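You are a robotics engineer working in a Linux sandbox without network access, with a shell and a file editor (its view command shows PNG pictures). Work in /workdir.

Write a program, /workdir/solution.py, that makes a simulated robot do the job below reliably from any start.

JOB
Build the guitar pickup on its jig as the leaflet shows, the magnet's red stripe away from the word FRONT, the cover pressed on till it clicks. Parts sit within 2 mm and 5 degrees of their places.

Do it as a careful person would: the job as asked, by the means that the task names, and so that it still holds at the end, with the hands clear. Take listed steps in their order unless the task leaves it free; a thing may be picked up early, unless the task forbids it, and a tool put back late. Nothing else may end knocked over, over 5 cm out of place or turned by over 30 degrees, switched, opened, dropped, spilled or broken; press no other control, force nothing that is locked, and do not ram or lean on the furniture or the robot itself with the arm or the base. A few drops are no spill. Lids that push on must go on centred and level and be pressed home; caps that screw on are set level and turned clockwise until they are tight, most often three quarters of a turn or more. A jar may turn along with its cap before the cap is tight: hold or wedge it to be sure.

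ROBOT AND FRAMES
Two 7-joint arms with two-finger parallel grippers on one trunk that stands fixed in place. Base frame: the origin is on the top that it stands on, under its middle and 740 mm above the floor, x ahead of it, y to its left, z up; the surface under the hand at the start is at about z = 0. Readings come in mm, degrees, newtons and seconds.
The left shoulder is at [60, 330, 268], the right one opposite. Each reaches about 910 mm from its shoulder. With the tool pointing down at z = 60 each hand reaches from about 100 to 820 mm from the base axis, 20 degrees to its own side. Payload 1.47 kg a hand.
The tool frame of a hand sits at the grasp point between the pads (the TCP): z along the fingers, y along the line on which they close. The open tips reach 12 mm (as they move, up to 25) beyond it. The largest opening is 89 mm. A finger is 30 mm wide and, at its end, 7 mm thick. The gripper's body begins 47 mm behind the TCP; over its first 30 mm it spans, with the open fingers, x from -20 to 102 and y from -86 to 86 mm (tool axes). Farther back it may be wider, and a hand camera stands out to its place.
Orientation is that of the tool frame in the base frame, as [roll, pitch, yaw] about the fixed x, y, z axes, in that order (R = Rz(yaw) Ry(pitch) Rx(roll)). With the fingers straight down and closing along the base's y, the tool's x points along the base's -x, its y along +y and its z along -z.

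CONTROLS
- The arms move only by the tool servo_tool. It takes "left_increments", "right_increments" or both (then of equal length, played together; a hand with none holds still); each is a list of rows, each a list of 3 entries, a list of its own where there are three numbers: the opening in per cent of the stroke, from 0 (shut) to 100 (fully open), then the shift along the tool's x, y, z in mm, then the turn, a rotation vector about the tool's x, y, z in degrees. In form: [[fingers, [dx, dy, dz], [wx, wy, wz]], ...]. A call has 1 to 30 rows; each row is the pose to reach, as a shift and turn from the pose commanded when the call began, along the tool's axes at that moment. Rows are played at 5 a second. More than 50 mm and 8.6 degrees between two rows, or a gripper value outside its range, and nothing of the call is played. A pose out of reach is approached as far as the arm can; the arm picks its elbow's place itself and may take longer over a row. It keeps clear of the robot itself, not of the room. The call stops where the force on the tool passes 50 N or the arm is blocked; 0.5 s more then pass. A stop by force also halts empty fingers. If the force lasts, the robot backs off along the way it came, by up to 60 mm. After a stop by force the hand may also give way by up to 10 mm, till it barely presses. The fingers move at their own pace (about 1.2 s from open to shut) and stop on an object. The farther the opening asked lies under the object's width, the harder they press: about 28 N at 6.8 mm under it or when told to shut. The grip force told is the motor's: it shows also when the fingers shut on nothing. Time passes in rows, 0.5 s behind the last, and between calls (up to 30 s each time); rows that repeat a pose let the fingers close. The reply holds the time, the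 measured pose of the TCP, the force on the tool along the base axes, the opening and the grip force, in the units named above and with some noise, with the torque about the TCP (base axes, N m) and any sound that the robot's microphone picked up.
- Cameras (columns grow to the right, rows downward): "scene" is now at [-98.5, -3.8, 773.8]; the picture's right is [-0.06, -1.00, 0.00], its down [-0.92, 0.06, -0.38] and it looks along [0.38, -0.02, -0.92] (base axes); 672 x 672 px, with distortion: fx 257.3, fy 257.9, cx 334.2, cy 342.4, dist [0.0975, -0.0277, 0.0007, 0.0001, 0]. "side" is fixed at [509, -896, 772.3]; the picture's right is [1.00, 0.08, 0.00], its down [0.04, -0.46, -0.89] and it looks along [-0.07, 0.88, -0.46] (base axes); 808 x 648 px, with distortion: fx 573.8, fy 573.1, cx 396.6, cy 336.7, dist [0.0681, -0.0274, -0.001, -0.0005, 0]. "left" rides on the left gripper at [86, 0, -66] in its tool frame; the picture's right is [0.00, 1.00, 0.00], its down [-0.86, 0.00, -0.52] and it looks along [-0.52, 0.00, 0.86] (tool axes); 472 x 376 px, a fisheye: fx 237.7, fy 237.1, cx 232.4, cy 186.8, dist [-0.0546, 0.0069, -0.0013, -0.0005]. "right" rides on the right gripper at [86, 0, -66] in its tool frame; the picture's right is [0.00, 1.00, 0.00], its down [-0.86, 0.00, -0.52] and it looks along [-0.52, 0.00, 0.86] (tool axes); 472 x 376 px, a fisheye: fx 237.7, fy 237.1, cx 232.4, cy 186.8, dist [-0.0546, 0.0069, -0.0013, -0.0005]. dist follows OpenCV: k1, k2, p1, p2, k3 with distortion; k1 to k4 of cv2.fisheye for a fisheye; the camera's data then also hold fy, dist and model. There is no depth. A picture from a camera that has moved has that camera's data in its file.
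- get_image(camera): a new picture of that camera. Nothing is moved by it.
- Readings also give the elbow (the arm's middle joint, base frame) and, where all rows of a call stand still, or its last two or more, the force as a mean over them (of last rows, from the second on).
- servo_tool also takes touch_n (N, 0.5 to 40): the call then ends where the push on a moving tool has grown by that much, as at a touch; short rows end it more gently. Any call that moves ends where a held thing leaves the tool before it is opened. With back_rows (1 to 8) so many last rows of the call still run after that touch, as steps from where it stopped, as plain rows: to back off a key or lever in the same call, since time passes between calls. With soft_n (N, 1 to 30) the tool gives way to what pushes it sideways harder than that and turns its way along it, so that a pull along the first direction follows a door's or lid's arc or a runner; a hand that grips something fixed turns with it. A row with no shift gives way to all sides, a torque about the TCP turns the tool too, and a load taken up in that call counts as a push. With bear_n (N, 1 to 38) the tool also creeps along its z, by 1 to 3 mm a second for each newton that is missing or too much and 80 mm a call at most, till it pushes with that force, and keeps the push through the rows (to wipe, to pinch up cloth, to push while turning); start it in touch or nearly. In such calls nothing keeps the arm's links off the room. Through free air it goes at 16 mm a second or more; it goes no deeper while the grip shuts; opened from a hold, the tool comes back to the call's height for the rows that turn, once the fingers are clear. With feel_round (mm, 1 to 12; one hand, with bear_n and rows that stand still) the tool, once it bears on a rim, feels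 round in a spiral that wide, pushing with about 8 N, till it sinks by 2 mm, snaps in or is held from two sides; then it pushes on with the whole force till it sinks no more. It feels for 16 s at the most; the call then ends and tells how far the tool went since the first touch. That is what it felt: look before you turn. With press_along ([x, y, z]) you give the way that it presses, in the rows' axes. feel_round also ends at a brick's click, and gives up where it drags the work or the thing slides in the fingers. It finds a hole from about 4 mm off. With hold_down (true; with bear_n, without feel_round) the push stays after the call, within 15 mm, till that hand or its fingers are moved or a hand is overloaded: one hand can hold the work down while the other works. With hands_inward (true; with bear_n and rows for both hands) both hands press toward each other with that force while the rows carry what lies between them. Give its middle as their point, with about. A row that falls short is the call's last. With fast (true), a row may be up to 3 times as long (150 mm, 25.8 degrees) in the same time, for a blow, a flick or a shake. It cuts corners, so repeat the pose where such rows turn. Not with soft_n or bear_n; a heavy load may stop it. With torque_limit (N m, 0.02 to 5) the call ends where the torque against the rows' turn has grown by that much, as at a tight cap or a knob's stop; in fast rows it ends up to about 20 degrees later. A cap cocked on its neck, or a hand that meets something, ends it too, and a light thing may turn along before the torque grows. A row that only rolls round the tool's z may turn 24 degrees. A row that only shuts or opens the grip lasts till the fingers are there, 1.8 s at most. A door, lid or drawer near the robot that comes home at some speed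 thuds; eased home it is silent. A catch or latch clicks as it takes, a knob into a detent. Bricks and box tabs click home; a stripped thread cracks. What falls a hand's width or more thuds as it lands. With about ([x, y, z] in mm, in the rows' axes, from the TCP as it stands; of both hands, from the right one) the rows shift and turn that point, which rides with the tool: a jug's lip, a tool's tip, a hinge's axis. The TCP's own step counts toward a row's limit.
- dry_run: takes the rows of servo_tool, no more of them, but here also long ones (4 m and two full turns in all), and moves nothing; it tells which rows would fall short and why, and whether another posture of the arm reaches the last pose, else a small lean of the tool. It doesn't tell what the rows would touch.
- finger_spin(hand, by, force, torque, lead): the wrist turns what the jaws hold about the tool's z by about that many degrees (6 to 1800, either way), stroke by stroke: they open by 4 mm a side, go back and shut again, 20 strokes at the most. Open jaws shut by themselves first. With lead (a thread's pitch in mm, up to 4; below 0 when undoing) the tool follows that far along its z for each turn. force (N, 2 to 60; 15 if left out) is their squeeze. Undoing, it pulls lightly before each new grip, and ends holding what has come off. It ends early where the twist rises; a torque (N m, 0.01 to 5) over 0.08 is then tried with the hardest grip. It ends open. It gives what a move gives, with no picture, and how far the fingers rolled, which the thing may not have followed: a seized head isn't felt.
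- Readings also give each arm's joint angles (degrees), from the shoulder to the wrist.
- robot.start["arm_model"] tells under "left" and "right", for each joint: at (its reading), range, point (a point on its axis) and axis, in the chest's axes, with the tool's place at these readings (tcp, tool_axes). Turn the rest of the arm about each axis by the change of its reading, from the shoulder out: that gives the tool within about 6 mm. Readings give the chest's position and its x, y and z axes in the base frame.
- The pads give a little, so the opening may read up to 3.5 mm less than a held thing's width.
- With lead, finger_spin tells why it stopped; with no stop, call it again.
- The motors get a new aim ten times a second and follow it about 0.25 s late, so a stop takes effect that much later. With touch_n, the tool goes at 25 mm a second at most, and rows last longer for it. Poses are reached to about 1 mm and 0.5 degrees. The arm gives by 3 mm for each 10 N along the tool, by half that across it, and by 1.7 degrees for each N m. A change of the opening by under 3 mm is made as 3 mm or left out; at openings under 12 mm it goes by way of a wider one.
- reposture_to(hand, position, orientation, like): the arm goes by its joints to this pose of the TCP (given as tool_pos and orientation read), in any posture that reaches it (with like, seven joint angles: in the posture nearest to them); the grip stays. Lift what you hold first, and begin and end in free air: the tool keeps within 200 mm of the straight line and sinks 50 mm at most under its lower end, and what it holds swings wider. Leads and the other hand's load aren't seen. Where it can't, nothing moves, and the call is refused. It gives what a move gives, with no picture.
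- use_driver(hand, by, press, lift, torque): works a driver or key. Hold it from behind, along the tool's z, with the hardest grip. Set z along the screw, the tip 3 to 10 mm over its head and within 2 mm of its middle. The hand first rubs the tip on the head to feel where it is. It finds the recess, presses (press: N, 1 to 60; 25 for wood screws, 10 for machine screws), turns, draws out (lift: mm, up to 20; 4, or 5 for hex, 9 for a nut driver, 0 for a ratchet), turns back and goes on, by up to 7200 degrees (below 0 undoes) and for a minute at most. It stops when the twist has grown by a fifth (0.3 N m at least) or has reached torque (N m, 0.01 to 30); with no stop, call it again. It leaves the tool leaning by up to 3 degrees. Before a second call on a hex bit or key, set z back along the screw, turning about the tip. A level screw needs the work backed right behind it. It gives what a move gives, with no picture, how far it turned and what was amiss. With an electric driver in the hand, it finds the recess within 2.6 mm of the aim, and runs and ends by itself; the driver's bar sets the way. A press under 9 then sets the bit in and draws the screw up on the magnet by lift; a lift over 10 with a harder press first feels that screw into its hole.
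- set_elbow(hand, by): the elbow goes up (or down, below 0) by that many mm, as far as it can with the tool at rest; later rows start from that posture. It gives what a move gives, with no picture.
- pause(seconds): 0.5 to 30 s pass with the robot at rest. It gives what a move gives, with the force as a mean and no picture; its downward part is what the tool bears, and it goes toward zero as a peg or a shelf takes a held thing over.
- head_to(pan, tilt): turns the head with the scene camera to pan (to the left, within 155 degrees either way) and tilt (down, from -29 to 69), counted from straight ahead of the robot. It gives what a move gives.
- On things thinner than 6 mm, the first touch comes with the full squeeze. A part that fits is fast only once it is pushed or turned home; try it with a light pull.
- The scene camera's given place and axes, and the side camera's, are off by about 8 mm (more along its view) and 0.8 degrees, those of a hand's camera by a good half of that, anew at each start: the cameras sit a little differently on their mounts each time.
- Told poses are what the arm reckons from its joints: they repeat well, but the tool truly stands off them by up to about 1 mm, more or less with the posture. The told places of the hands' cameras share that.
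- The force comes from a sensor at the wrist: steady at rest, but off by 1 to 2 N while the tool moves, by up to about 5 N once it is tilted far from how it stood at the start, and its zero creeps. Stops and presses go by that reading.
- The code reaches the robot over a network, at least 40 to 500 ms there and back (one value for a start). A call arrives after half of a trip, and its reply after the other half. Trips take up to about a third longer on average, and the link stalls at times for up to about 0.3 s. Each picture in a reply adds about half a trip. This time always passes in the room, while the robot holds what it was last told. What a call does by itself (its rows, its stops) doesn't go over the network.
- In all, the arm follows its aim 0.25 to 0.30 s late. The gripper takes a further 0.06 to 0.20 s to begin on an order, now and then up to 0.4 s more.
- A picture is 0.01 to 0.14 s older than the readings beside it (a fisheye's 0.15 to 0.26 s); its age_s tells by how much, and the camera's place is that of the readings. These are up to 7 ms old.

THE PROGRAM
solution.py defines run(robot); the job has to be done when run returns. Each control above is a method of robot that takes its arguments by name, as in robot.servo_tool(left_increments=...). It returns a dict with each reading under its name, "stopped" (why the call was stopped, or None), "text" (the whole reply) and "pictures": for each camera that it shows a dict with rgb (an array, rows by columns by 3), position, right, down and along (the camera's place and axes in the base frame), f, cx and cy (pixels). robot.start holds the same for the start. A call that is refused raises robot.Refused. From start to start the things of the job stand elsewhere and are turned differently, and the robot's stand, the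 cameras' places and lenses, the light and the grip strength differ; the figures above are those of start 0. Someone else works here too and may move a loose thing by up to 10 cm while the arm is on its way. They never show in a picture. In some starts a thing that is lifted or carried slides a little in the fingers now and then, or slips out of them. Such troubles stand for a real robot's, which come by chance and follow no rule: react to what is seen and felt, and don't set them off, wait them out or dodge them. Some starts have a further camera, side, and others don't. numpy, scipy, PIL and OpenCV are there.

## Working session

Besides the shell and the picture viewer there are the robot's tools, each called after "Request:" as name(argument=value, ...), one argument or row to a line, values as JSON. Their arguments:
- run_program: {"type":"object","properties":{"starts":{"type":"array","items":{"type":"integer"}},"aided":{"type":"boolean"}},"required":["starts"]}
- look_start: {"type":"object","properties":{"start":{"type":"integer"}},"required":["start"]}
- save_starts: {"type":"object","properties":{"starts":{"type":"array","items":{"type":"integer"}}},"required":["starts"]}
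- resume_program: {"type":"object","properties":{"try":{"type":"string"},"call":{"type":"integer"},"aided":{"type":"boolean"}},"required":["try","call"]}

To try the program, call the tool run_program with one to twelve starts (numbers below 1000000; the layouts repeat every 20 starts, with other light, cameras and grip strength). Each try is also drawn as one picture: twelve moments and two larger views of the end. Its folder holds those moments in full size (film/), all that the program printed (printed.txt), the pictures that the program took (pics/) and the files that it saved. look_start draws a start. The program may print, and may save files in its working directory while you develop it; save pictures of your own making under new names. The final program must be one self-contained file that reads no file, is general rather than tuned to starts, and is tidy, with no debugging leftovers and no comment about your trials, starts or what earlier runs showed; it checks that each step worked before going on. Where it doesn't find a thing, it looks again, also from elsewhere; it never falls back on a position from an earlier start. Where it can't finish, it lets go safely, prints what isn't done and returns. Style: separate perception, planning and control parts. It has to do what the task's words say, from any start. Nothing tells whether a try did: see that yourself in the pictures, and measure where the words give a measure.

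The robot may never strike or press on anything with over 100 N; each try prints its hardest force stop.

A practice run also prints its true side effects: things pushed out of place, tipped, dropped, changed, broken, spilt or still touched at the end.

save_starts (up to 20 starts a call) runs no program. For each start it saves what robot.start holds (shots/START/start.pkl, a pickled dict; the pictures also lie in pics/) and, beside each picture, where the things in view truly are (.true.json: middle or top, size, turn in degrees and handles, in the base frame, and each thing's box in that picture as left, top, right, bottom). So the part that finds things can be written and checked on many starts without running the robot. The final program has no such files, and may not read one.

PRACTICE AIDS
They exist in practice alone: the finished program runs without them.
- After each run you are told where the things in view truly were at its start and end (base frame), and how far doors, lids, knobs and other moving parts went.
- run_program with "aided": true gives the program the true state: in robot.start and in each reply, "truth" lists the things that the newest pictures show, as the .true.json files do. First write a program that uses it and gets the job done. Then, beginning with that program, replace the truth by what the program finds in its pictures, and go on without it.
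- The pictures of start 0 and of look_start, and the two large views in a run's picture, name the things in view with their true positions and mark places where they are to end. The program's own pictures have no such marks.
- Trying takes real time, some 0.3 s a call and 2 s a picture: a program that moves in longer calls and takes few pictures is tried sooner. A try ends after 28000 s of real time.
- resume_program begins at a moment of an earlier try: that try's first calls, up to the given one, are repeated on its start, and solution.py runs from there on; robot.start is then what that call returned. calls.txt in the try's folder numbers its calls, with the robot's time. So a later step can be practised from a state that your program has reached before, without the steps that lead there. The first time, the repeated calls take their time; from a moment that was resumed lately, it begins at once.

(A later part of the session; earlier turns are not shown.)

```bash
cd /workdir/dev; cat p2_models.py
```

```text
# ======================================================================================== the things
# Each frame has x along the thing, z up and its origin under the middle. The jig's FRONT is at its -y.

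BOARD_TOP = 9.0
MAGNET_REST = twist(-140, 45, BOARD_TOP + 8)
JIG_BODY, JIG_PAD = 18.0, 26.0
PLATE_TOP, SPACER_TOP, PIN_TOP = 9.3, 14.2, 21.4
PIN_X, PIN_Y = 19.2, 7.9
BOBBIN_TOP = 10.6
LEAFLET_SLOPE = 33.0
FULL_OPENING = 88.9
CAMERA = np.array([86.0, 0.0, -66.0])
SIGNS = (-1, 1)
UP = Shape.UP
ALONG = (-20, -10, 0, 10, 20)

# Mean and spread of log green, log red/green and log green/blue, with the grey board as the unit.
COLOURS = {
    "wood": ((0.25, 0.23, 0.35), (0.25, 0.05, 0.15)),
    "red": ((-0.95, 1.40, 0.25), (0.45, 0.35, 0.35)),
    "black": ((-1.70, 0.00, 0.00), (0.70, 0.20, 0.30)),
    "ferrite": ((-1.10, -0.01, -0.09), (0.55, 0.10, 0.12)),
    "copper": ((-1.30, 0.85, 1.20), (0.80, 0.25, 0.60)),
    "cream": ((0.42, 0.11, 0.23), (0.30, 0.05, 0.09)),
    "gold": ((-0.40, 0.27, 1.75), (0.60, 0.12, 0.50)),
}


def board_shape():
    shape = Shape(6.0)
    shape.solid(rectangle(420, 220), 0, BOARD_TOP)
    shape.solid(rectangle(36, 8, *MAGNET_REST[:2, 3]), BOARD_TOP, MAGNET_REST[2, 3])
    shape.mark(rectangle(420, 220), BOARD_TOP)
    return shape


def jig_shape():
    shape = Shape(2.5)
    shape.prism(rectangle(129.4, 79.2), 0.25, JIG_BODY - 1.1, crease=True)
    shape.solid(rectangle(48, 26.2), JIG_BODY - 1.1, JIG_PAD - 0.6)
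    shape.rim(rectangle(48, 26.2), JIG_PAD - 0.6, UP, crease=True)
    shape.boxes[:, 1, 2] = JIG_BODY, JIG_PAD
    return shape


def leaflet_shape(width):
    shape = Shape()
    shape.solid(rectangle(width + 30, 40, 0, 14), -20, 320)
    return shape


def baseplate_shape():
    shape = Shape()
    shape.prism(rounded(59.9, 31.9, 2.5, 2), 8, PLATE_TOP)
    for end in SIGNS:
        shape.prism(rectangle(13, 12, 35.95 * end), 0, 1.2)
        shape.solid(rectangle(1.2, 12, 29.4 * end), 0, PLATE_TOP)
        shape.solid(rectangle(1.6, 10, 26.6 * end), PLATE_TOP, PLATE_TOP + 3)
        for side in SIGNS:
            shape.prism(rectangle(13.05, 8.8, 20.5 * end, 10.2 * side), PLATE_TOP, SPACER_TOP, crease=True)
            shape.prism(circle(1.1, PIN_X * end, PIN_Y * side), SPACER_TOP, PIN_TOP - 1.4)
            shape.paint("wood", (16 * end, 24 * end), (8 * side, 12 * side), [SPACER_TOP], UP)
            shape.paint("wood", (17 * end, 24 * end), [14.6 * side], [SPACER_TOP - 2.2], (0, side, 0))
    return shape


def magnet_shape():
    shape = Shape()
    shape.prism(rectangle(49.7, 10.3), 0.1, 4.6)
    shape.edge(np.array([-23.7, 0.5, 4.6]), np.array([23.7, 0.5, 4.6]), [UP, UP], True)
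    shape.paint("red", ALONG, [2.8], [4.6], UP)
    shape.paint("ferrite", ALONG, [-2.6], [4.6], UP)
    shape.paint("ferrite", ALONG, (-2.6, 2.6), [0.1], -UP)
    for side in SIGNS:
        shape.paint("ferrite", ALONG, [5.15 * side], [2.2], (0, side, 0))
    return shape


def bobbin_shape(colour):
    shape = Shape()
    flange, coil = rounded(58, 15.1, 7.55, 6), rounded(56.2, 13.3, 6.65, 6)
    shape.prism(flange, 0, 1.3)
    shape.prism(coil, 1.3, BOBBIN_TOP - 1)
    shape.prism(flange, BOBBIN_TOP - 1, BOBBIN_TOP)
    for pole in range(6):
        shape.mark(circle(2.4, 9.6 * (pole - 2.5), 0), BOBBIN_TOP + 0.4)
    shape.paint(colour, ALONG, (-4.8, 4.8), [BOBBIN_TOP], UP)
    shape.paint(colour, ALONG, (-4.8, 4.8), [0], -UP)
    for side in SIGNS:
        shape.paint("copper", ALONG, [6.65 * side], [5.4], (0, side, 0))
    return shape


def cover_shape():
    shape = Shape(1.5)
    outside, inside, window = rounded(63.6, 35.6, 3.3, 3), rounded(61.1, 32.9, 2, 2), rounded(55.2, 26.3, 3, 3)
    shape.rim(outside, 18.3, UP)
    shape.rim(outside, 0.2, -UP)
    shape.uprights(outside, 0, 18.5)
    shape.rim(window, 18.75, UP, True, -Shape.outward(window))
    shape.rim(inside, 0, -UP, False, -Shape.outward(inside))
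    for side in SIGNS:
        shape.solid(rectangle(59, 1.2, 0, 17.1 * side), 0.3, 18.3)
        shape.solid(rectangle(1, 31, 31.2 * side, 0), 0.3, 18.3)
        shape.solid(rectangle(59, 4.4, 0, 15.4 * side), 17.6, 18.3)
        shape.solid(rectangle(4, 31, 29.6 * side, 0), 17.6, 18.3)
        shape.paint("gold", ALONG, [15.4 * side], [18.7], UP)
        shape.paint("gold", ALONG, [17.8 * side], (5, 13), (0, side, 0))
        shape.paint("gold", [31.8 * side], (-8, 8), (5, 13), (side, 0, 0))
    return shape


def tip_reach(opening):
    """How far the finger tips lie beyond the TCP; they swing on an arc as they close."""
    return math.sqrt(52.0 ** 2 - (opening / 2 - 10) ** 2) - 26.5


def hand_boxes(opening):
    """The hand as boxes (low corner, high corner) in the tool frame."""
    tip, pad = tip_reach(opening), opening / 2
    boxes = [((-26, -58, -80), (26, 58, -47)), ((-39, -58, -125), (39, 58, -80)), ((-45, -45, -290), (45, 45, -125)),
             ((-63, -20, -122), (-39, 20, -78)), ((66, -17, -100), (103, 17, -55)), ((39, -7, -125), (70, 7, -85))]
    finger = [((-15, pad, tip - 44), (15, pad + 7, tip)), ((-9, pad + 7, tip - 44), (9, pad + 15, tip - 10)),
              ((-15, pad, -47), (15, pad + 26, tip - 40)), ((-9, pad, -85), (9, max(62, pad + 42), -42))]
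    for (x0, y0, z0), (x1, y1, z1) in finger:
        boxes += [((x0, y0, z0), (x1, y1, z1)), ((x0, -y1, z0), (x1, -y0, z1))]
    return np.array(boxes, float)


def hand_shape(opening, margin=1.0):
    """What of the hand can hide things from its own camera."""
    shape = Shape()
    for low, high in hand_boxes(opening):
        if high[0] < 40:
            shape.solid(rectangle(*(high - low + 2 * margin)[:2], *(high + low)[:2] / 2), low[2], high[2] + margin)
    return shape


@dataclass
class Grip:
    """A way to pinch a part: across it (yaw 0) or from end to end (yaw 90), at a height in the part."""
    yaw: float
    width: float
    height: float
    depths: tuple
    shifts: tuple = (0, -8, 8)

    def tool(self, flip, depth, shift, lean=0.0):
        """The tool in the part's frame, with the tips depth past the pinch and shifted along the pads."""
        on_pad = np.clip(shift, -12, 12)
        pinch = twist(z=self.height, rz=self.yaw) @ twist(shift - on_pad, ry=lean)
        return pinch @ pointing_down(on_pad, 0, tip_reach(self.width) - depth, flip)


@dataclass(eq=False)
class Part:
    """A part with its seat on the baseplate (that of the baseplate is on the jig).

    It meets its guides entry above the seat, and has passed their tips when it is less than slack above it.
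    It sits right if it is seen within the tolerance (shift and turn) of its seat.
    """
    name: str
    shape: Shape
    seat: np.ndarray
    entry: float
    slack: float
    fitting_grips: list
    other_grips: list
    turns: tuple = (0, 180)
    tolerance: tuple = (1.9, 1.9, 2.4, 9, 2.5, 3.5)


BOARD, JIG = board_shape(), jig_shape()
SHIFTS = (0, -6, 6, -12, 12, -18, 18, -24, 24, -30, 30)
BOBBIN_GRIPS = [Grip(0, 15.1, 5.3, (3.5, 2), SHIFTS), Grip(90, 58, 5.3, (3, 0), (0, -11, 11))]
BASEPLATE = Part("baseplate", baseplate_shape(), twist(z=JIG_BODY), 9, 2.5,
                 [Grip(0, 31.9, 8.6, (4.6, 3), SHIFTS[:5])],
                 [Grip(0, 31.9, 8.6, (4.6, 3), SHIFTS[5:]), Grip(90, 60, 8.6, (4.6, 3)), Grip(90, 84.9, 0.6, (4, 2))])
MAGNET = Part("magnet", magnet_shape(), twist(z=PLATE_TOP), 12.5, 4.65,
              [Grip(0, 10.3, 2.4, (1.2,), (0,))],
              [Grip(0, 10.3, 2.4, (3, 1.2, 0.4), SHIFTS), Grip(90, 49.7, 2.4, (3, 1.2), SHIFTS[:5])],
              (0,), (1.8, 1.5, 1.3, 9, 1.7, 3))
BLACK = Part("black bobbin", bobbin_shape("black"), twist(0, -PIN_Y, SPACER_TOP), 7.5, 3.5,
             [Grip(90, 58, 5.3, (3, 1, -1), (0, -4, 4, -7, 7))], BOBBIN_GRIPS)
CREAM = Part("cream bobbin", bobbin_shape("cream"), twist(0, PIN_Y, SPACER_TOP), 11, 3.5,
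             [Grip(90, 58, 5.3, (3, 1, -1), (5, -5, 8, -8))], BOBBIN_GRIPS)
COVER = Part("cover", cover_shape(), twist(z=7.9), 17.5, 3.5,
             [Grip(0, 35.6, 12, (5, 2), (0, -6, 6)), Grip(90, 63.6, 12, (5, 2), (0,))], [])
PARTS = (BASEPLATE, MAGNET, BLACK, CREAM, COVER)

MAST = np.array([[(-100, -25, 0), (52, 25, 55)], [(-100, -43, 0), (44, 43, 55)], [(-100, -51, 0), (25, 51, 55)],
                 [(-100, -28, 55), (78, 28, 100)], [(-100, -22, 100), (30, 22, 700)]], float)
TABLE = np.array([[(-500, -900, -100), (900, 900, 0)]], float)
```

```bash
cd /workdir/dev; cat p3_vision.py p3b_search.py
```

```text
# ======================================================================================== perception

@dataclass
class Eye:
    """What the calibration finds for a hand: its camera's pose on the tool, the arm's offset and the look of grey."""
    mount: np.ndarray
    shift: np.ndarray = field(default_factory=twist)
    grey: np.ndarray = field(default_factory=lambda: np.full(3, 130.0))


def camera_pose(picture):
    axes = np.column_stack([picture["right"], picture["down"], picture["along"]])
    return frame(Rotation.from_matrix(axes).as_matrix(), picture["position"])


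class View:
    """One picture of a hand's fisheye camera, with the told pose of the tool and its opening at that time."""

    def __init__(self, picture, eye, told, opening):
        self.image = picture["rgb"].astype(np.float32)
        self.focal = np.array([picture["f"], picture.get("fy", picture["f"])])
        self.centre = np.array([picture["cx"], picture["cy"]])
        self.lens = [*picture["dist"][3::-1], 1.0]
        self.eye, self.told, self.hand = eye, told, hand_shape(opening)

    @property
    def tool(self):
        return self.eye.shift @ self.told

    @property
    def camera(self):
        return self.tool @ self.eye.mount

    def balance(self, grey):
        """Takes this colour as the camera's grey from now on."""
        self.eye.grey = grey
        vars(self).pop("tones", None)

    @cached_property
    def tones(self):
        logs = np.log(self.image / self.eye.grey + 0.04).astype(np.float32)
        return np.dstack([logs[..., 1], logs[..., 0] - logs[..., 1], logs[..., 1] - logs[..., 2]])

    @cached_property
    def tints(self):
        """For each colour, how like it each pixel is."""
        return {name: np.exp(-0.5 * (((self.tones - mean) / spread) ** 2).sum(2)).astype(np.float32)
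                for name, (mean, spread) in COLOURS.items()}

    @cached_property
    def ridges(self):
        """Edge strength times the cosine and sine of twice the edge's direction, at three blurs."""
        soft = cv2.GaussianBlur(260 * np.sqrt(self.image / self.eye.grey).astype(np.float32), None, 0.6)
        dx, dy = cv2.Sobel(soft, -1, 1, 0, scale=1 / 8), cv2.Sobel(soft, -1, 0, 1, scale=1 / 8)
        doubled = np.dstack([(dx * dx - dy * dy).sum(2), 2 * (dx * dy).sum(2)])
        doubled /= norm(doubled, axis=2, keepdims=True) + 200
        zoom = 1.6 if self.camera[2, 3] < 185 else 1.0
        return [cv2.GaussianBlur(doubled, None, blur) for blur in (0.7, 1.2 * zoom, 2 * zoom)]

    def pixels(self, points):
        """Pixels of points given in the camera's frame."""
        radius = np.hypot(points[..., 0], points[..., 1]) + 1e-9
        ray = np.minimum(np.arctan2(radius, points[..., 2]), 1.5)
        bent = ray * np.polyval(self.lens, ray * ray)
        return points[..., :2] * (bent / radius)[..., None] * self.focal + self.centre

    def project(self, points):
        return self.pixels(apply(inv(self.camera), points))

    def sample(self, pixels, image=None):
        pixels = np.atleast_3d(pixels.T).T.astype(np.float32)
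        return cv2.remap(self.image if image is None else image, pixels[..., 0], pixels[..., 1], cv2.INTER_CUBIC)

    def sees(self, points, others=()):
        """Which points lie in the picture, hidden neither by the hand nor by the other (shape, pose) pairs."""
        pixels = self.project(points)
        seen = (pixels > 4).all(1) & (pixels < np.array(self.image.shape[1::-1]) - 5).all(1)
        seen &= norm(pixels - self.centre, axis=1) < 0.97 * self.focal[0]
        for shape, pose in [*others, (self.hand, self.tool)]:
            seen[seen] = ~shape.hides(apply(inv(pose), points[seen]), apply(inv(pose), self.camera[:3, 3]))
        return seen

    def ground(self, image, grid, others=()):
        """An image of this view laid out on a grid of points, and where it shows."""
        seen = self.sees(grid.reshape(-1, 3), others).reshape(grid.shape[:2])
        return self.sample(self.project(grid), image), seen

    def outline(self, shape, pose, others=()):
        """The shape's edge points that show: their indices, pixels and normals in the picture."""
        index = np.flatnonzero(shape.showing(apply(inv(pose), self.camera[:3, 3])))
        index = index[self.sees(apply(pose, shape.points[index]), others)]
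        pixels = self.project(apply(pose, shape.points[index]))
        along = self.project(apply(pose, shape.points[index] + 0.1 * shape.tangents[index])) - pixels
        return index, pixels, along[:, ::-1] * [-1, 1] / (norm(along, axis=1)[:, None] + 1e-9)

    def edges(self, shape, pose, reach, others=()):
        """Looks up to reach pixels across each showing edge point for the picture's edge."""
        index, pixels, normals = self.outline(shape, pose, others)
        if not len(index):
            return Edges(index, pixels, normals, np.zeros(0), np.zeros(0))
        steps = np.arange(-reach - 1, reach + 1.01, 0.5)
        across = pixels[:, None] + steps[:, None] * normals[:, None]
        along = (normals[:, ::-1] * [1, -1])[:, None]
        profile = sum(self.sample(across + side * along) for side in (-1, 0, 1)) / 3
        slope = norm(profile[:, 2:] - profile[:, :-2], axis=2)
        before, here, after, steps = slope[:, :-2], slope[:, 1:-1], slope[:, 2:], steps[2:-2]
        merit = np.where((here >= before) & (here > after) & (here > 6), np.sqrt(here), 0)
        merit = merit * np.exp(-(steps / reach) ** 2)
        best = np.arange(len(index)), merit.argmax(1)
        bend = np.minimum(before[best] - 2 * here[best] + after[best], -1e-6)
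        offset = steps[best[1]] + np.clip(0.25 * (before[best] - after[best]) / bend, -0.25, 0.25)
        weight = np.where(merit[best] > 0, np.minimum(here[best] / 25, 1), 0)
        return Edges(index, pixels + offset[:, None] * normals, normals, offset, weight)


@dataclass
class Edges:
    """Edges found in a picture for the points of a shape."""
    index: np.ndarray
    pixels: np.ndarray
    normals: np.ndarray
    offset: np.ndarray
    weight: np.ndarray

    def misfit(self, view, shape, in_camera):
        return ((view.pixels(apply(in_camera, shape.points[self.index])) - self.pixels) * self.normals).sum(1)


def solve(misfit, weight, guess, spread, reach):
    """Robust least squares for parameters that are expected within spread of zero."""
    spread = np.asarray(spread, float)
    for _ in range(3):
        error = misfit(guess)
        slope = np.stack([(misfit(guess + 0.01 * unit) - error) / 0.01 for unit in np.eye(len(guess))], 1)
        trusted = slope * (weight / (1 + (error / max(reach / 4, 0.45)) ** 2))[:, None]
        guess = guess - np.linalg.solve(trusted.T @ slope + np.diag(spread ** -2), trusted.T @ error + guess / spread ** 2)
    return guess


def refine(shape, pose, views, spread, reaches=(4, 3, 2, 2, 1.5), others=(), axes=None):
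    """The pose near the given one at which the shape's edges best match those in the views.

    The spread tells how far it may shift and turn along its own axes, or along those of another pose.
    """
    pivot = pose if axes is None else frame(axes[:3, :3], apply(pose, shape.middle))
    local, change = inv(pivot) @ pose, np.zeros(6)
    for reach in reaches:
        found = [view.edges(shape, pivot @ twist(*change) @ local, reach, others) for view in views]
        in_cameras = [inv(view.camera) @ pivot for view in views]

        def misfit(trial):
            moved = twist(*trial) @ local
            return np.concatenate([e.misfit(v, shape, c @ moved) for e, v, c in zip(found, views, in_cameras)])

        change = solve(misfit, np.concatenate([e.weight for e in found]), change, spread, reach)
    return pivot @ twist(*change) @ local


def agreement(shape, pose, view, others=()):
    """The share of the shape's showing edge points that lie on an edge of the picture."""
    found = view.edges(shape, pose, 2.5, others)
    return float(((abs(found.offset) < 0.9) & (found.weight > 0)).sum() / max(len(found.index), 30))


def calibrate(shape, pose, views):
    """Finds how the camera sits on its mount, and the told pose of a shape that lies at a known height."""
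    spread = [20, 20, 0.01, 0.3, 0.3, 5] + [8, 8, 12, 1, 1, 1]
    eye, change = views[0].eye, np.zeros(12)
    nominal = eye.mount
    for reach in (14, 12, 9, 7, 5, 4, 3, 2, 2, 1.5):
        found = [view.edges(shape, pose @ twist(*change[:6]), reach) for view in views]

        def misfit(trial):
            moved, mount = pose @ twist(*trial[:6]), nominal @ twist(*trial[6:])
            return np.concatenate([e.misfit(v, shape, inv(v.told @ mount) @ moved) for e, v in zip(found, views)])

        change = solve(misfit, np.concatenate([e.weight for e in found]), change, spread, reach)
        eye.mount = nominal @ twist(*change[6:])
    return pose @ twist(*change[:6])


LEVEL = (3, 3, 0.01, 0.01, 0.01, 3)


def find_jig(views):
    """The jig is the blue block whose edges fit best; its FRONT is the long side with the white letters."""
    x, y = np.arange(60.0, 520, 2), np.arange(-330.0, 330, 2)
    best, found = 0.45, None
    for view in views:
        tones, seen = view.ground(view.tones, level_grid(x, y, BOARD_TOP + JIG_BODY))
        blue = (seen & (tones[..., 1] < -0.35) & (tones[..., 2] < -0.15)).astype(np.uint8)
        for contour in cv2.findContours(blue, cv2.RETR_EXTERNAL, cv2.CHAIN_APPROX_NONE)[0]:
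            (column, row), (across, along), angle = cv2.minAreaRect(contour)
            if 50 < max(across, along) < 85 and 30 < min(across, along) < 60:
                pose = twist(x[0] + 2 * row, y[0] + 2 * column, BOARD_TOP, rz=90 * (across > along) - angle)
                pose = refine(JIG, pose, [view], [10, 10, 0.01, 0.01, 0.01, 8], (8, 6, 4, 3, 2, 2))
                if agreement(JIG, pose, view) > best:
                    best = agreement(JIG, pose, view)
                    found = max(pose, pose @ twist(rz=180), key=lambda turned: lettering(view, turned))
    return found


def lettering(view, jig):
    band = np.array([(x, y, JIG_BODY - 1) for x in range(-30, 31, 2) for y in range(-35, -20, 2)])
    return view.sample(view.project(apply(jig, band)))[..., 0].mean()


def board_grey(view, jig):
    """The colour that the grey board around the jig has in this camera."""
    x, y = jig[0, 3] + np.arange(-80, 80, 4.0), jig[1, 3] + np.arange(-170, 170, 4.0)
    image, seen = view.ground(view.image, level_grid(x, y, BOARD_TOP), [(JIG, jig)])
    return np.median(image[seen], 0)


def find_board(views, jig):
    start = twist(*jig[:2, 3], jig[2, 3] - BOARD_TOP, rz=heading(jig))
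    return refine(BOARD, start, views, [30, 30, 0.01, 0.01, 0.01, 5], (12, 8, 5, 3, 2), [(JIG, jig)])


def find_leaflet(views, board):
    """The leaflet's shape and pose, from the line where paper follows wood; or None."""
    x, y = np.arange(board[0, 3] + 118, 640, 3), np.arange(-450.0, 450, 3)
    foot = []
    for view in views:
        tones, seen = view.ground(view.tones, level_grid(x, y, 0))
        paper = (seen & (tones[..., 1] < 0.17) & (tones[..., 0] > -0.8)).astype(np.uint8)
        paper = cv2.morphologyEx(paper, cv2.MORPH_OPEN, np.ones((3, 15), np.uint8))
        foot += [(x[row], y[column]) for column, row in enumerate(paper.argmax(0)) if row > 1 and seen[row - 2, column]]
    if len(foot) < 40:
        return None
    foot = np.array(foot)
    lines = [(slope, offset) for slope in np.arange(-0.5, 0.5, 0.01) for offset in np.arange(x[0] - 80, x[-1], 2)]
    on_line = max((abs(foot[:, 0] - slope * foot[:, 1] - offset) < 3 for slope, offset in lines), key=np.sum)
    slope, offset = np.polyfit(foot[on_line, 1], foot[on_line, 0], 1)
    right, left = np.percentile(foot[on_line, 1], [0.5, 99.5])
    middle = (right + left) / 2
    pose = twist(slope * middle + offset, middle, rz=-90 - math.degrees(math.atan(slope)))
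    return leaflet_shape(left - right), pose @ twist(rx=-LEAFLET_SLOPE)


def likeness(view, shape, pose, poses, blur, others):
    """How well edges and colours of the picture fit each of the poses, which all lie near the given one."""
    in_camera = inv(view.camera) @ poses
    showing = view.outline(shape, pose, others)[0]
    if len(showing) < 12:
        return np.zeros(len(poses))
    index = showing[::len(showing) // 130 + 1]
    pixels = view.pixels(apply(in_camera, shape.points[index]))
    x, y = np.moveaxis(view.pixels(apply(in_camera, shape.points[index] + 0.1 * shape.tangents[index])) - pixels, 2, 0)
    ridge = view.sample(pixels, view.ridges[blur])
    fit = ((y * y - x * x) * ridge[..., 0] - 2 * x * y * ridge[..., 1]) / (x * x + y * y + 1e-9)
    edges = (fit.mean(1) - (0.17, 0.12, 0.08)[blur]) * 2.5 * len(showing) / len(shape.points)
    return edges + 0.5 * colouring(view, shape, pose, poses, others)


def colouring(view, shape, pose, poses, others=()):
    """How well the shape's colours show where each of the poses would put them."""
    eye, found = apply(inv(pose), view.camera[:3, 3]), [np.zeros((len(poses), 1))]
    for colour, patch in shape.patches.items():
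        points, faces = patch[:, 0], patch[:, 1]
        shown = ((eye - points) * faces).sum(1) > 0.3 * norm(eye - points, axis=1)
        shown &= ~shape.hides(points, eye) & view.sees(apply(pose, points), others)
        if shown.any():
            found.append(view.sample(view.project(apply(poses, points[shown])), view.tints[colour]))
    return np.hstack(found).mean(1)


def floor_under(points, supports):
    """The height, under each point, of the table and the (shape, pose) pairs that lie on it."""
    floor = np.zeros(points.shape[:-1])
    for support, pose in supports:
        local = apply(inv(pose), points)
        for low, high in support.boxes:
            over = ((local[..., :2] > low[:2] + 1.2) & (local[..., :2] < high[:2] - 1.2)).all(-1)
            floor = np.maximum(floor, over * (pose[2, 3] + high[2]))
    return floor


def hover(shape, poses, supports):
    """How high the shape floats over its supports in each pose."""
    points = apply(poses, shape.surface)
    return (points[..., 2] - floor_under(points, supports)).min(1)


def ends_show(shape, pose, views, others):
    """The share of the edge points at the shape's worse end that lie on edges in the views."""
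    found = [view.edges(shape, pose, 2.5, others) for view in views]
    along = np.concatenate([shape.points[edges.index, 0] for edges in found]) / shape.bounds[1, 0]
    hits = np.concatenate([(abs(edges.offset) < 1.2) * edges.weight for edges in found])
    return min((hits[end * along > 0.95].sum() + 2) / ((end * along > 0.95).sum() + 4) for end in SIGNS)


def first(entry):
    return entry[0]


class Search:
    """Looks in some views for the pose of a shape that rests on the supports, among other things that may hide it."""

    COARSE = ((1, 2), (1, 2), (0.7, 2))
    FINE = ((0.5, 1), (0.35, 1), (0.25, 1), (0.15, 1))

    def __init__(self, shape, views, supports, others):
        self.shape, self.views, self.supports, self.others = shape, views, supports, others
        self.centre, self.random = twist(*shape.middle), np.random.default_rng(0)

    def best(self, pose, poses, blur):
        """The best of some poses near the given one, with its merit; low and resting poses are the likelier ones."""
        height = hover(self.shape, poses, self.supports)
        poses[:, 2, 3] -= np.minimum(height + 0.5, 0)
        merit = np.mean([likeness(view, self.shape, pose, poses, blur, self.others) for view in self.views], 0)
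        merit -= 0.002 * (poses @ self.centre)[:, 2, 3] + 0.02 * np.clip(height - 1.5, 0, 4)
        return merit.max(), poses[merit.argmax()]

    def polish(self, pose, spread):
        pose = refine(self.shape, pose, self.views, spread, (2, 2, 1.5), self.others)
        return self.best(pose, pose[None].copy(), 0)

    def climb(self, pose, stages=COARSE + FINE):
        for size, blur in stages:
            steps = self.random.normal(size=(160, 6)) * (self.random.random((160, 6)) < 0.6) * size * [2, 2, 3, 10, 4, 5]
            steps[0] = 0
            turns = np.tile(np.eye(4), (len(steps), 1, 1))
            turns[:, :3, :3] = Rotation.from_rotvec(steps[:, 3:], degrees=True).as_matrix()
            poses = pose @ self.centre @ turns @ inv(self.centre)
            poses[:, :3, 3] += steps[:, :3]
            pose = self.best(pose, poses, blur)[1]
        return self.polish(pose, [2, 2, 2, 5, 5, 5])

    def around(self, point, radius):
        """The best pose, on any of the long faces, with its middle near the point; and its merit."""
        steps = np.linspace(-radius, radius, 11)
        shifts, starts = np.array([twist(x, y) for x in steps for y in steps]), []
        for face in (0, 90, 180, 270):
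            tried = []
            for yaw in range(0, 180, 12):
                poses = shifts @ twist(*point[:2], rz=yaw) @ twist(rx=face) @ inv(self.centre)
                poses[:, 2, 3] -= hover(self.shape, poses, self.supports)
                tried.append(self.best(poses[len(poses) // 2].copy(), poses, 2))
            starts += [pose for _, pose in sorted(tried, key=first, reverse=True)[:1 if face else 3]]
        middle = max(map(self.climb, starts), key=first)[1] @ self.centre
        flips = [middle @ twist(rx=face) @ twist(rz=yaw) @ inv(self.centre) for face in (0, 180) for yaw in (0, 180)]
        return max(map(self.climb, flips), key=first)

    def flat(self, pose):
        """The pose laid level on its nearest face, and down on its support if that is near; and whether it is."""
        level = twist(*(pose @ self.centre)[:3, 3], rz=heading(pose))
        flat = level @ twist(rx=90 * round(roll(pose) / 90)) @ inv(self.centre)
        height = hover(self.shape, flat[None], self.supports)[0]
        down = abs(height) < 2.5
        return twist(z=-height * down) @ flat, down

    def settle(self, pose):
        """The best of the poses that differ from this one by a little roll; a level one is preferred."""
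        starts = [pose @ self.centre @ twist(rx=turn) @ inv(self.centre) for turn in (-16, 0, 16)]
        merit, pose = max((self.climb(start, self.FINE) for start in (*starts, self.flat(pose)[0])), key=first)
        flat, down = self.flat(pose)
        flat_merit, flat = self.polish(flat, [2, 2, 0.01 if down else 2, 0.01, 0.01, 3])
        return (flat_merit, flat) if gap(pose, flat)[1] < 10 and flat_merit > merit - 0.08 else (merit, pose)


def poles_up(pose, views):
    """A bobbin's pose, turned over if it is the other flange that has the poles."""
    turned, vote = pose @ twist(z=BOBBIN_TOP, rx=180), 0.0
    poles = np.array([[(x, 0, BOBBIN_TOP)] for x in (-14.4, -4.8, 4.8, 14.4)])
    ring = np.c_[circle(1, 0, 0), np.zeros(8)]
    for view, (sign, guess) in itertools.product(views, ((1, pose), (-1, turned))):
        eye = apply(inv(guess), view.camera[:3, 3])
        facing = eye[2] / norm(eye)
        if facing > 0.3 and view.sees(apply(guess, poles[:, 0])).all():
            on, beside = (view.sample(view.project((poles + size * ring) @ guess[:3, :3].T + guess[:3, 3]), view.tones)
                          for size in (1.2, 4.4))
            contrast = np.sqrt(((on - np.median(beside, 1, keepdims=True)) ** 2).sum(2).mean())
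            vote += sign * facing * (min(contrast, 0.3) - 0.13)
    return pose if vote >= 0 else turned


def evidence(shape, views, grid, others):
    """How much something in the shape's colours stands out at each point of a grid."""
    total, cover = 0.0, 0.7
    for view in views:
        image, seen = view.ground(view.image, grid, others)
        backdrop = cv2.medianBlur(np.clip(image, 0, 255).astype(np.uint8), 25).astype(float)
        odd = np.clip(norm(image - backdrop, axis=2) / (0.15 * norm(backdrop, axis=2) + 8) - 1, 0, 1)
        tints = np.dstack([view.sample(view.project(grid), view.tints[colour]) for colour in shape.patches])
        total, cover = total + np.maximum(tints, 0) * (odd * seen)[..., None], cover + seen
    return (np.atleast_3d(cv2.GaussianBlur(total / cover[..., None], None, 6)) + 0.002).prod(2)


class Scene:
    """What is known of where the things are."""

    def __init__(self):
        self.jig = self.board = None
        self.room, self.loose, self.fitted = [], {}, {}
        self.refuted = {part: [] for part in PARTS}

    def pose(self, part):
        return self.jig @ self.fitted[part] if part in self.fitted else self.loose[part]

    def middle(self, part):
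        return apply(self.pose(part), part.shape.middle)

    def seat(self, part):
        return self.jig @ part.seat if part is BASEPLATE else self.pose(BASEPLATE) @ part.seat

    def things(self, but=None):
        parts = [part for part in (*self.fitted, *self.loose) if part is not but]
        return [(JIG, self.jig), *self.room, *((part.shape, self.pose(part)) for part in parts)]

    def supports(self, but=None):
        fitted = [(part.shape, self.pose(part)) for part in self.fitted if part is not but]
        return [(BOARD, self.board), (JIG, self.jig), *fitted]

    def search(self, part, views):
        return Search(part.shape, views, self.supports(part), self.things(part))

    def shows(self, part, pose, view):
        return agreement(part.shape, pose, view, self.things(part))

    def move_jig(self, pose):
        """Takes a new measure of the jig; the board is one piece with it."""
        self.jig, self.board = pose, pose @ inv(self.jig) @ self.board

    def sight_room(self, views):
        self.board = find_board(views, self.jig)
        leaflet = find_leaflet(views, self.board)
        self.room = [leaflet] if leaflet else self.room

    def spots(self, part, views, near):
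        """The places at which the part may lie, the likeliest first."""
        grid = level_grid(np.arange(40.0, 560, 3), np.arange(-360.0, 360, 3), 0)
        grid[..., 2] = floor_under(grid, self.supports(part)) + 6
        chance = evidence(part.shape, views, grid, self.things())
        if near is not None:
            chance *= 0.05 + np.exp(-(norm((grid - near)[..., :2], axis=2) / 110) ** 2)
        for place in self.refuted[part]:
            chance[norm((grid - place)[..., :2], axis=2) < 25] *= 0.3
        for _ in range(5):
            spot = grid.reshape(-1, 3)[chance.argmax()]
            chance[norm((grid - spot)[..., :2], axis=2) < 35] = -1
            yield spot

    def credible(self, part, pose, views):
        """Whether it is the part that shows at this pose, and not a shadow or the side of another part."""
        middle, others = apply(pose, part.shape.middle), self.things(part)
        if any(other.shape.holds(apply(inv(at), middle), 1) for other, at in self.loose.items() if other is not part):
            return False
        if part is MAGNET and ends_show(part.shape, pose, views, others) < 0.42:
            return False
        return max(colouring(view, part.shape, pose, pose[None], others) for view in views) > 0.14

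    def seek(self, part, views, near=None):
        """Looks for a loose part all over the views, and tells whether it was found."""
        self.loose.pop(part, None)
        best = 0.25
        for spot in list(self.spots(part, views, near)):
            patch = spot + np.c_[rectangle(30, 30), np.zeros(4)]
            nearest = sorted(views, key=lambda view: norm(view.camera[:3, 3] - spot) / (0.05 + view.sees(patch).mean()))
            merit, pose = self.search(part, nearest[:3]).around(spot, 20)
            if merit > best and self.credible(part, pose, nearest[:3]):
                best, self.loose[part] = merit, pose
            if best > 0.42:
                break
        return part in self.loose

    def measure(self, part, views):
        """Measures a loose part in close views, and tells whether it lies about where it was expected."""
        search = self.search(part, views)
        pose = max(search.around(self.middle(part), 12), search.climb(self.loose[part]), key=first)[1]
        merit, pose = search.settle(poles_up(pose, views) if part in (BLACK, CREAM) else pose)
        edges = [self.shows(part, pose, view) for view in views]
        if merit < 0.28 or np.mean(edges) < 0.56 or min(edges) < 0.3 or not self.credible(part, pose, views):
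            self.refuted[part].append(self.middle(part))
            return False
        self.loose[part] = pose
        return True

    def confirm(self, part, view):
        """Corrects a loose part's place on its support from one more view, and tells whether it is still there."""
        pose = refine(part.shape, self.loose[part], [view], LEVEL, (5, 4, 3, 2, 1.5), self.things(part), twist())
        if self.shows(part, pose, view) < 0.4 or gap(pose, self.loose[part])[0] > 4:
            return False
        self.loose[part] = pose
        return True

    def sight_jig(self, views, others=()):
        self.move_jig(refine(JIG, self.jig, views, LEVEL, (4, 3, 2, 1.5), [*self.things()[1:], *others]))

    def missing(self, view):
        """The loose parts that ought to show in the view but do not."""
        gone = []
        for part, pose in self.loose.items():
            box = apply(pose, corners(part.shape.bounds))
            if view.sees(box, self.things(part)).all() and norm(view.camera[:3, 3] - pose[:3, 3]) < 300:
                nearby = refine(part.shape, pose, [view], [2, 2, 0.5, 2, 2, 3], (3, 2, 2), self.things(part))
                if likeness(view, part.shape, nearby, nearby[None], 0, self.things(part))[0] < 0.15:
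                    gone.append(part)
        return gone

    def offset(self, part, views):
        """How a part lies off its seat (shift and turn) in close views, or None if it does not show there."""
        self.loose.pop(part, None)
        self.fitted.pop(part, None)
        self.sight_jig(views, [(part.shape, self.seat(part))])
        seat, others = self.seat(part), self.things()
        pose = refine(part.shape, seat, views, [2, 2, 2, 3, 3, 3], (4, 3, 2, 2, 1.5), others)
        tints = np.mean([colouring(view, part.shape, pose, pose[None], others) for view in views])
        edges = np.mean([self.shows(part, pose, view) for view in views])
        return untwist(inv(seat) @ pose) if edges > 0.55 and tints > 0.08 else None

    def note_fitted(self, part, views):
        pose = refine(part.shape, self.seat(part), views, LEVEL, (3, 2, 2, 1.5), self.things())
        self.fitted[part] = inv(self.jig) @ pose


class Load:
    """A part between the fingers, and its pose in the tool frame as the hand's camera follows it."""

    SIDEWAYS = (2, 1, 0.01, 0.2, 0.5, 3)
    ANY_WAY = (5, 1, 5, 1, 10, 5)

    def __init__(self, part, pose, view):
        self.part, self.pose = part, inv(view.tool) @ pose
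        self.pose = self.fit(view, self.SIDEWAYS, (4, 3, 2, 1.5))[1]
        self.unbound = self.fit(view, self.ANY_WAY, (2, 2, 1.5))[1]

    def fit(self, view, spread, reaches, start=None):
        start = view.tool @ (self.pose if start is None else start)
        pose = refine(self.part.shape, start, [view], spread, reaches, axes=view.tool)
        return agreement(self.part.shape, pose, view), inv(view.tool) @ pose

    def follow(self, view):
        """Notes how the part has slid since the last view; tells whether it was recognised."""
        edges, pose = self.fit(view, self.SIDEWAYS, (3, 2, 1.5))
        shift, turn = gap(pose, self.pose)
        if edges > 0.45 and shift < 0.6 and turn < 1.2:
            return True
        starts = [twist(x, 0, z) @ self.unbound @ twist(0, 0, 0, *self.pose[1, :3] * pitch)
                  for x, z, pitch in itertools.product((-3, 0, 3), (0, 3, 6), (-8, 0, 8))]
        edges, unbound = max((self.fit(view, self.ANY_WAY, (4, 3, 2, 2, 1.5), start) for start in starts), key=first)
        self.pose, self.unbound = unbound @ inv(self.unbound) @ self.pose, unbound
        return edges > 0.45

    @property
    def box(self):
        points = apply(self.pose, corners(self.part.shape.bounds))
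        return np.array([[points.min(0), points.max(0)]])
```

```bash
cd /workdir/dev; cat p4_planning.py
```

```text
# ======================================================================================== planning

class Obstacles:
    """The things of a scene as boxes that a hand has to keep clear of, each with its own margin."""

    def __init__(self, scene, but=None):
        bodies = [(twist(), TABLE, 0), (twist(), MAST, 8), (scene.board, BOARD.boxes, 0), (scene.jig, JIG.boxes, 0.3)]
        on_jig = but is not None and but in scene.loose and norm((scene.middle(but) - scene.jig[:3, 3])[:2]) < 60
        if scene.leaflet is not None:
            foot, width = scene.leaflet
            sheet = np.array([[(-width / 2 - 10, -2, -20), (width / 2 + 10, 30, 320)]])
            bodies.append((foot @ twist(rx=-LEAFLET_SLOPE), sheet, 4))
        if scene.rest is not None:
            bodies.append((scene.rest, MAGNET_REST, 0))
        bodies += [(scene.pose(part), part.shape.boxes if part is BASEPLATE and on_jig else part.shape.bounds[None], 0.3)
                   for part in (*scene.fitted, *scene.loose) if part is not but]
        entries = [(inv(pose @ twist(*(low + high) / 2)), (high - low) / 2, margin)
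                   for pose, boxes, margin in bodies for low, high in boxes]
        self.into, self.half, self.margin = map(np.array, zip(*entries))

    def clearances(self, poses, boxes):
        """How far the boxes that ride on each pose stay outside each obstacle's margin (separating axes)."""
        relative = self.into @ np.asarray(poses)[:, None]
        turn, shift = relative[..., :3, :3], relative[..., None, :3, 3]
        moving = turn.swapaxes(-1, -2)
        fixed = np.broadcast_to(np.eye(3), turn.shape)
        axes = np.concatenate([fixed, moving, *(np.cross(unit, moving) for unit in np.eye(3))], -2)
        length = norm(axes, axis=-1, keepdims=True)
        axes = np.where(length > 1e-4, axes / np.maximum(length, 1e-4), UP).swapaxes(-1, -2)
        apart = abs((boxes.mean(1) @ moving + shift) @ axes)
        apart -= (boxes[:, 1] - boxes[:, 0]) / 2 @ abs(moving @ axes) + self.half[:, None] @ abs(axes)
        return apart.max(-1).min(-1) - self.margin

    def clearance(self, poses, boxes):
        return self.clearances(poses, boxes).min()


class Arm:
    """Describes tool poses by position, lean and yaw, with the yaw counted the way the wrist can turn."""

    TURN_LIMIT = 148.0

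    def __init__(self, shoulder):
        self.shoulder = np.array(shoulder[:2], float)

    def azimuth(self, position):
        return math.degrees(math.atan2(*(position[:2] - self.shoulder)[::-1]))

    def coordinates(self, pose):
        axis = pose[:3, 2]
        lean = np.array([axis[1], -axis[0]]) / np.sinc(math.acos(np.clip(-axis[2], -1, 1)) / math.pi)
        yaw = heading(twist(0, 0, 0, *-np.degrees(lean)) @ pose)
        azimuth = self.azimuth(pose[:3, 3])
        return np.r_[pose[:3, 3], np.degrees(lean), azimuth + wrap(yaw - azimuth)]

    @staticmethod
    def pose(coordinates):
        return twist(*coordinates[:5]) @ pointing_down(0, 0, 0, coordinates[5])

    def turn(self, pose):
        return self.coordinates(pose)[5] - self.azimuth(pose[:3, 3])

    def strain(self, pose):
        """How awkward a pose is; infinite near the wrist's stops, the arms' stands or a stretched wrist."""
        wrist, lean = pose[:2, 3] - 200 * pose[:2, 2], 180 - tilt(pose)
        own, other = norm(wrist - self.shoulder), norm(wrist - self.shoulder * [1, -1])
        outward = pose[:2, 3] - self.shoulder
        lean_in = math.degrees(math.atan2(pose[:2, 2] @ outward / norm(outward), -pose[2, 2]))
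        turn = abs(self.turn(pose))
        if not 185 < own < 760 or other < 150 or lean > 62 or lean_in > 0.04 * norm(outward) - 5 or turn > self.TURN_LIMIT:
            return math.inf
        return 0.5 * (max(0, 280 - own) + max(0, 230 - other) + max(0, turn - 115) + lean) + 0.2 * max(0, own - 560)

    def between(self, start, end, step, swing):
        """Poses from start (left out) to end, both given as coordinates, at most step and swing apart."""
        change = end - start
        count = math.ceil(max(norm(change[:3]) / step, (norm(change[3:5]) + abs(change[5])) / swing, 1))
        return [self.pose(start + change * k / count) for k in range(1, count + 1)]

    def routes(self, start, end, via):
        """Ways from start to end as lists of coordinates, the lower and shorter ones first."""
        yield [start, end]
        for rise in (0, 8, 16, 24, 35, 50, 80, 130):
            height = max(start[2], end[2]) + rise
            here, there = (np.r_[source[:2], height, source[3:]] for source in (start, end))
            over = [np.r_[via[:2], height, source[3:]] for source in (start, end)]
            for middle in ([], [np.r_[here[:3], end[3:]]], [np.r_[there[:3], start[3:]]], over):
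                yield [start, here, *middle, there, end]

    def route(self, start, end, boxes, obstacles, via, margin):
        """A clear way from one pose to another, or None."""
        needed = np.minimum(margin, obstacles.clearances([start, end], boxes).min(0) - 0.5)
        for way in self.routes(self.coordinates(start), self.coordinates(end), via):
            legs = (self.between(a, b, 8, 5) for a, b in zip(way, way[1:]))
            if all((obstacles.clearances(leg, boxes) >= needed).all() and
                   all(abs(self.turn(pose)) < self.TURN_LIMIT + 10 for pose in leg[::3]) for leg in legs):
                return way
        return None


@dataclass(order=True)
class Option:
    """Something a hand could do: the poses that it would pass, with its fingers this far open at the first."""
    cost: float
    poses: list = field(compare=False)
    opening: float = field(compare=False)
    move: "Move" = field(compare=False, default=None)

    def resembles(self, other):
        return (np.array([gap(self.poses[end], other.poses[end]) for end in (0, -1)]) < (20, 8)).all()


# Where a point lies for a look at it: how far towards the camera's side of the TCP, and how far below.
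CLOSE = ((-10, 55), (-10, 80), (60, 70), (-70, 85), (60, 110), (-110, 110))
WIDE = ((0, 175), (70, 185), (-70, 175))


def outlooks(arm, here, point, stances, obstacles, taken):
    """Poses, with their costs, from which the camera sees a point from another side than in the views taken."""
    boxes, options = np.vstack([hand_boxes(opening) for opening in (20, 55, FULL_OPENING)]), []
    for (rank, (ahead, below)), turn in itertools.product(enumerate(stances), range(-135, 136, 15)):
        pose = pointing_down(*point[:2], point[2] + below, arm.azimuth(point) + turn) @ twist(-ahead)
        ray = apply(pose, CAMERA) - point
        rays = [view.camera[:3, 3] - point for view in taken]
        apart = min([math.degrees(math.acos(min(ray @ other / norm(ray) / norm(other), 1))) for other in rays] + [45])
        cost = arm.strain(pose) + 15 * rank + 4 * (45 - apart) + 0.1 * abs(arm.turn(pose) - arm.turn(here))
        if cost < math.inf and apart > 15 and obstacles.clearance([pose], boxes) > 5:
            options.append(Option(cost, [pose], FULL_OPENING))
    return options


@dataclass
class Move:
    """Takes a part with the tool at a pose in the part's frame, and puts it at the target."""
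    part: Part
    tool: np.ndarray
    width: float
    opening: float
    target: np.ndarray = None
    fits: bool = False

    def approach(self, pose):
        """The tool's pose with its tips just clear of the part that lies at the given pose."""
        nearest = apply(inv(self.tool), corners(self.part.shape.bounds))[:, 2].min()
        return pose @ self.tool @ twist(z=nearest - tip_reach(self.opening) - 10)

    def room(self, pose, obstacles):
        """The hand's clearance on its way in to the part at this pose, and while it closes."""
        way = [pose @ self.tool @ twist(z=-back) for back in (0, 12, 25, 40)]
        return min(obstacles.clearance(way, hand_boxes(self.opening)), obstacles.clearance(way[:1], hand_boxes(self.width)))

    def option(self, cost, pose):
        grasp, place = pose @ self.tool, self.target @ self.tool
        return Option(cost, [self.approach(pose), grasp, twist(z=30) @ grasp, twist(z=30) @ place, place], self.opening, self)


def grasps(arm, part, pose, grips, leans, obstacles):
    """The moves, as yet without a target, with which the arm can take a part, and their costs."""
    for (rank, grip), flip, lean in itertools.product(enumerate(grips), (0, 180), leans):
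        if abs((pose @ grip.tool(flip, 0, 0))[2, 1]) > 0.5 or arm.strain(pose @ grip.tool(flip, 0, 0, lean)) == math.inf:
            continue
        for (shallow, depth), shift in itertools.product(enumerate(grip.depths), grip.shifts):
            for play in (8, 5):
                move = Move(part, grip.tool(flip, depth, shift, lean), grip.width, min(grip.width + play, FULL_OPENING))
                room = move.room(pose, obstacles)
                if room > 0.8:
                    cost = 15 * rank + 6 * shallow + abs(shift) + 3 * (8 - play) + 8 * max(0, 2 - room)
                    yield cost + arm.strain(pose @ move.tool), move
                    break


def fittings(arm, scene, part):
    """Moves that take a part straight to its seat."""
    pose, options = scene.loose[part], []
    for cost, move in grasps(arm, part, pose, part.fitting_grips, [0], Obstacles(scene, part)):
        for turn in part.turns:
            target = scene.seat(part) @ twist(rz=turn)
            towards_front = (inv(scene.jig) @ target @ move.tool)[1, 3] < PIN_Y
            if not (part is CREAM and towards_front):
                fitting = replace(move, target=target, fits=True)
                options.append(fitting.option(cost + arm.strain(target @ move.tool), pose))
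    return [option for option in options if option.cost < math.inf]


def free_places(scene, part, obstacles):
    """Spots on the board with room for a part, with their costs."""
    radius, places = norm(part.shape.bounds[1, :2]), []
    box = np.array([[(-radius, -radius, 0), (radius, radius, 5)]])
    for x, y in itertools.product(np.linspace(-1, 1, 17) * (200 - radius), np.linspace(-1, 1, 8) * (100 - radius)):
        place = scene.board @ twist(x, y, BOARD_TOP)
        room = obstacles.clearances([place], box)[0, 1 + len(MAST) + 1:].min()
        way = norm(place[:2, 3] - scene.middle(part)[:2])
        if room > -6 and way > 25:
            places.append((0.1 * way + 3 * max(0, 20 - room) + 0.5 * max(0, 190 - place[0, 3]), place))
    return sorted(places, key=first)[:6]


def layings(arm, scene, part):
    """Moves that lay a part down on a free spot, as nearly upright as one grip can turn it."""
    pose, obstacles, centre = scene.loose[part], Obstacles(scene, part), twist(*part.shape.middle)
    roll = math.degrees(math.atan2(pose[2, 1], pose[2, 2]))
    side = math.copysign(1, roll)
    rolls = [(0, 0)] if abs(roll) < 50 else [(0, 0), (15, 15 * side), (30, 25 * side), (300, 90 * side)]
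    if abs(roll) > 125:
        rolls = [(0, 90), (0, -90), (20, 105), (20, -105), (300, 180)]
    grips = part.fitting_grips + part.other_grips
    taken = sorted(grasps(arm, part, pose, grips, range(-180, 180, 10), obstacles), key=first)
    places, options = free_places(scene, part, obstacles), []
    for roll_cost, new_roll in rolls:
        lying = twist(rx=new_roll) @ inv(centre)
        lying[2, 3] -= apply(lying, part.shape.points)[:, 2].min()
        bare = twist(1000, 0, 0.5) @ lying
        usable = [(cost, move) for cost, move in taken if tilt(bare @ move.tool) > 118 and
                  abs((bare @ move.tool)[2, 1]) < 0.1 and
                  apply(bare @ move.tool, corners(hand_boxes(move.opening)))[:, 2].min() > 0]
        for (cost, move), (place_cost, place), yaw in itertools.product(usable[:8], places, range(0, 360, 30)):
            laying = replace(move, target=place @ twist(rz=yaw) @ lying)
            total = roll_cost + cost + place_cost + arm.strain(laying.target @ move.tool) + 0.2 * abs(wrap(2 * yaw))
            if total < math.inf:
                options.append((total, laying))
    clear = (entry for entry in sorted(options, key=first) if entry[1].room(twist(z=1) @ entry[1].target, obstacles) > 0.4)
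    return [move.option(cost, pose) for cost, move in itertools.islice(clear, 200)]


def next_aim(misses):
    """The likeliest offset (along the tool's x and y) of a part's guides, given the offsets at which it missed them."""
    steps = np.arange(-3, 3.1, 0.25)
    offsets = np.stack(np.meshgrid(steps, steps, indexing="ij"), -1)
    belief = np.exp(-0.5 * ((offsets / (1.0, 0.55)) ** 2).sum(2))
    for miss in misses:
        belief *= 1 - 0.97 * np.exp(-(norm(offsets - miss, axis=2) / 0.9) ** 4)
    return offsets.reshape(-1, 2)[cv2.GaussianBlur(belief, None, 2).argmax()]
```

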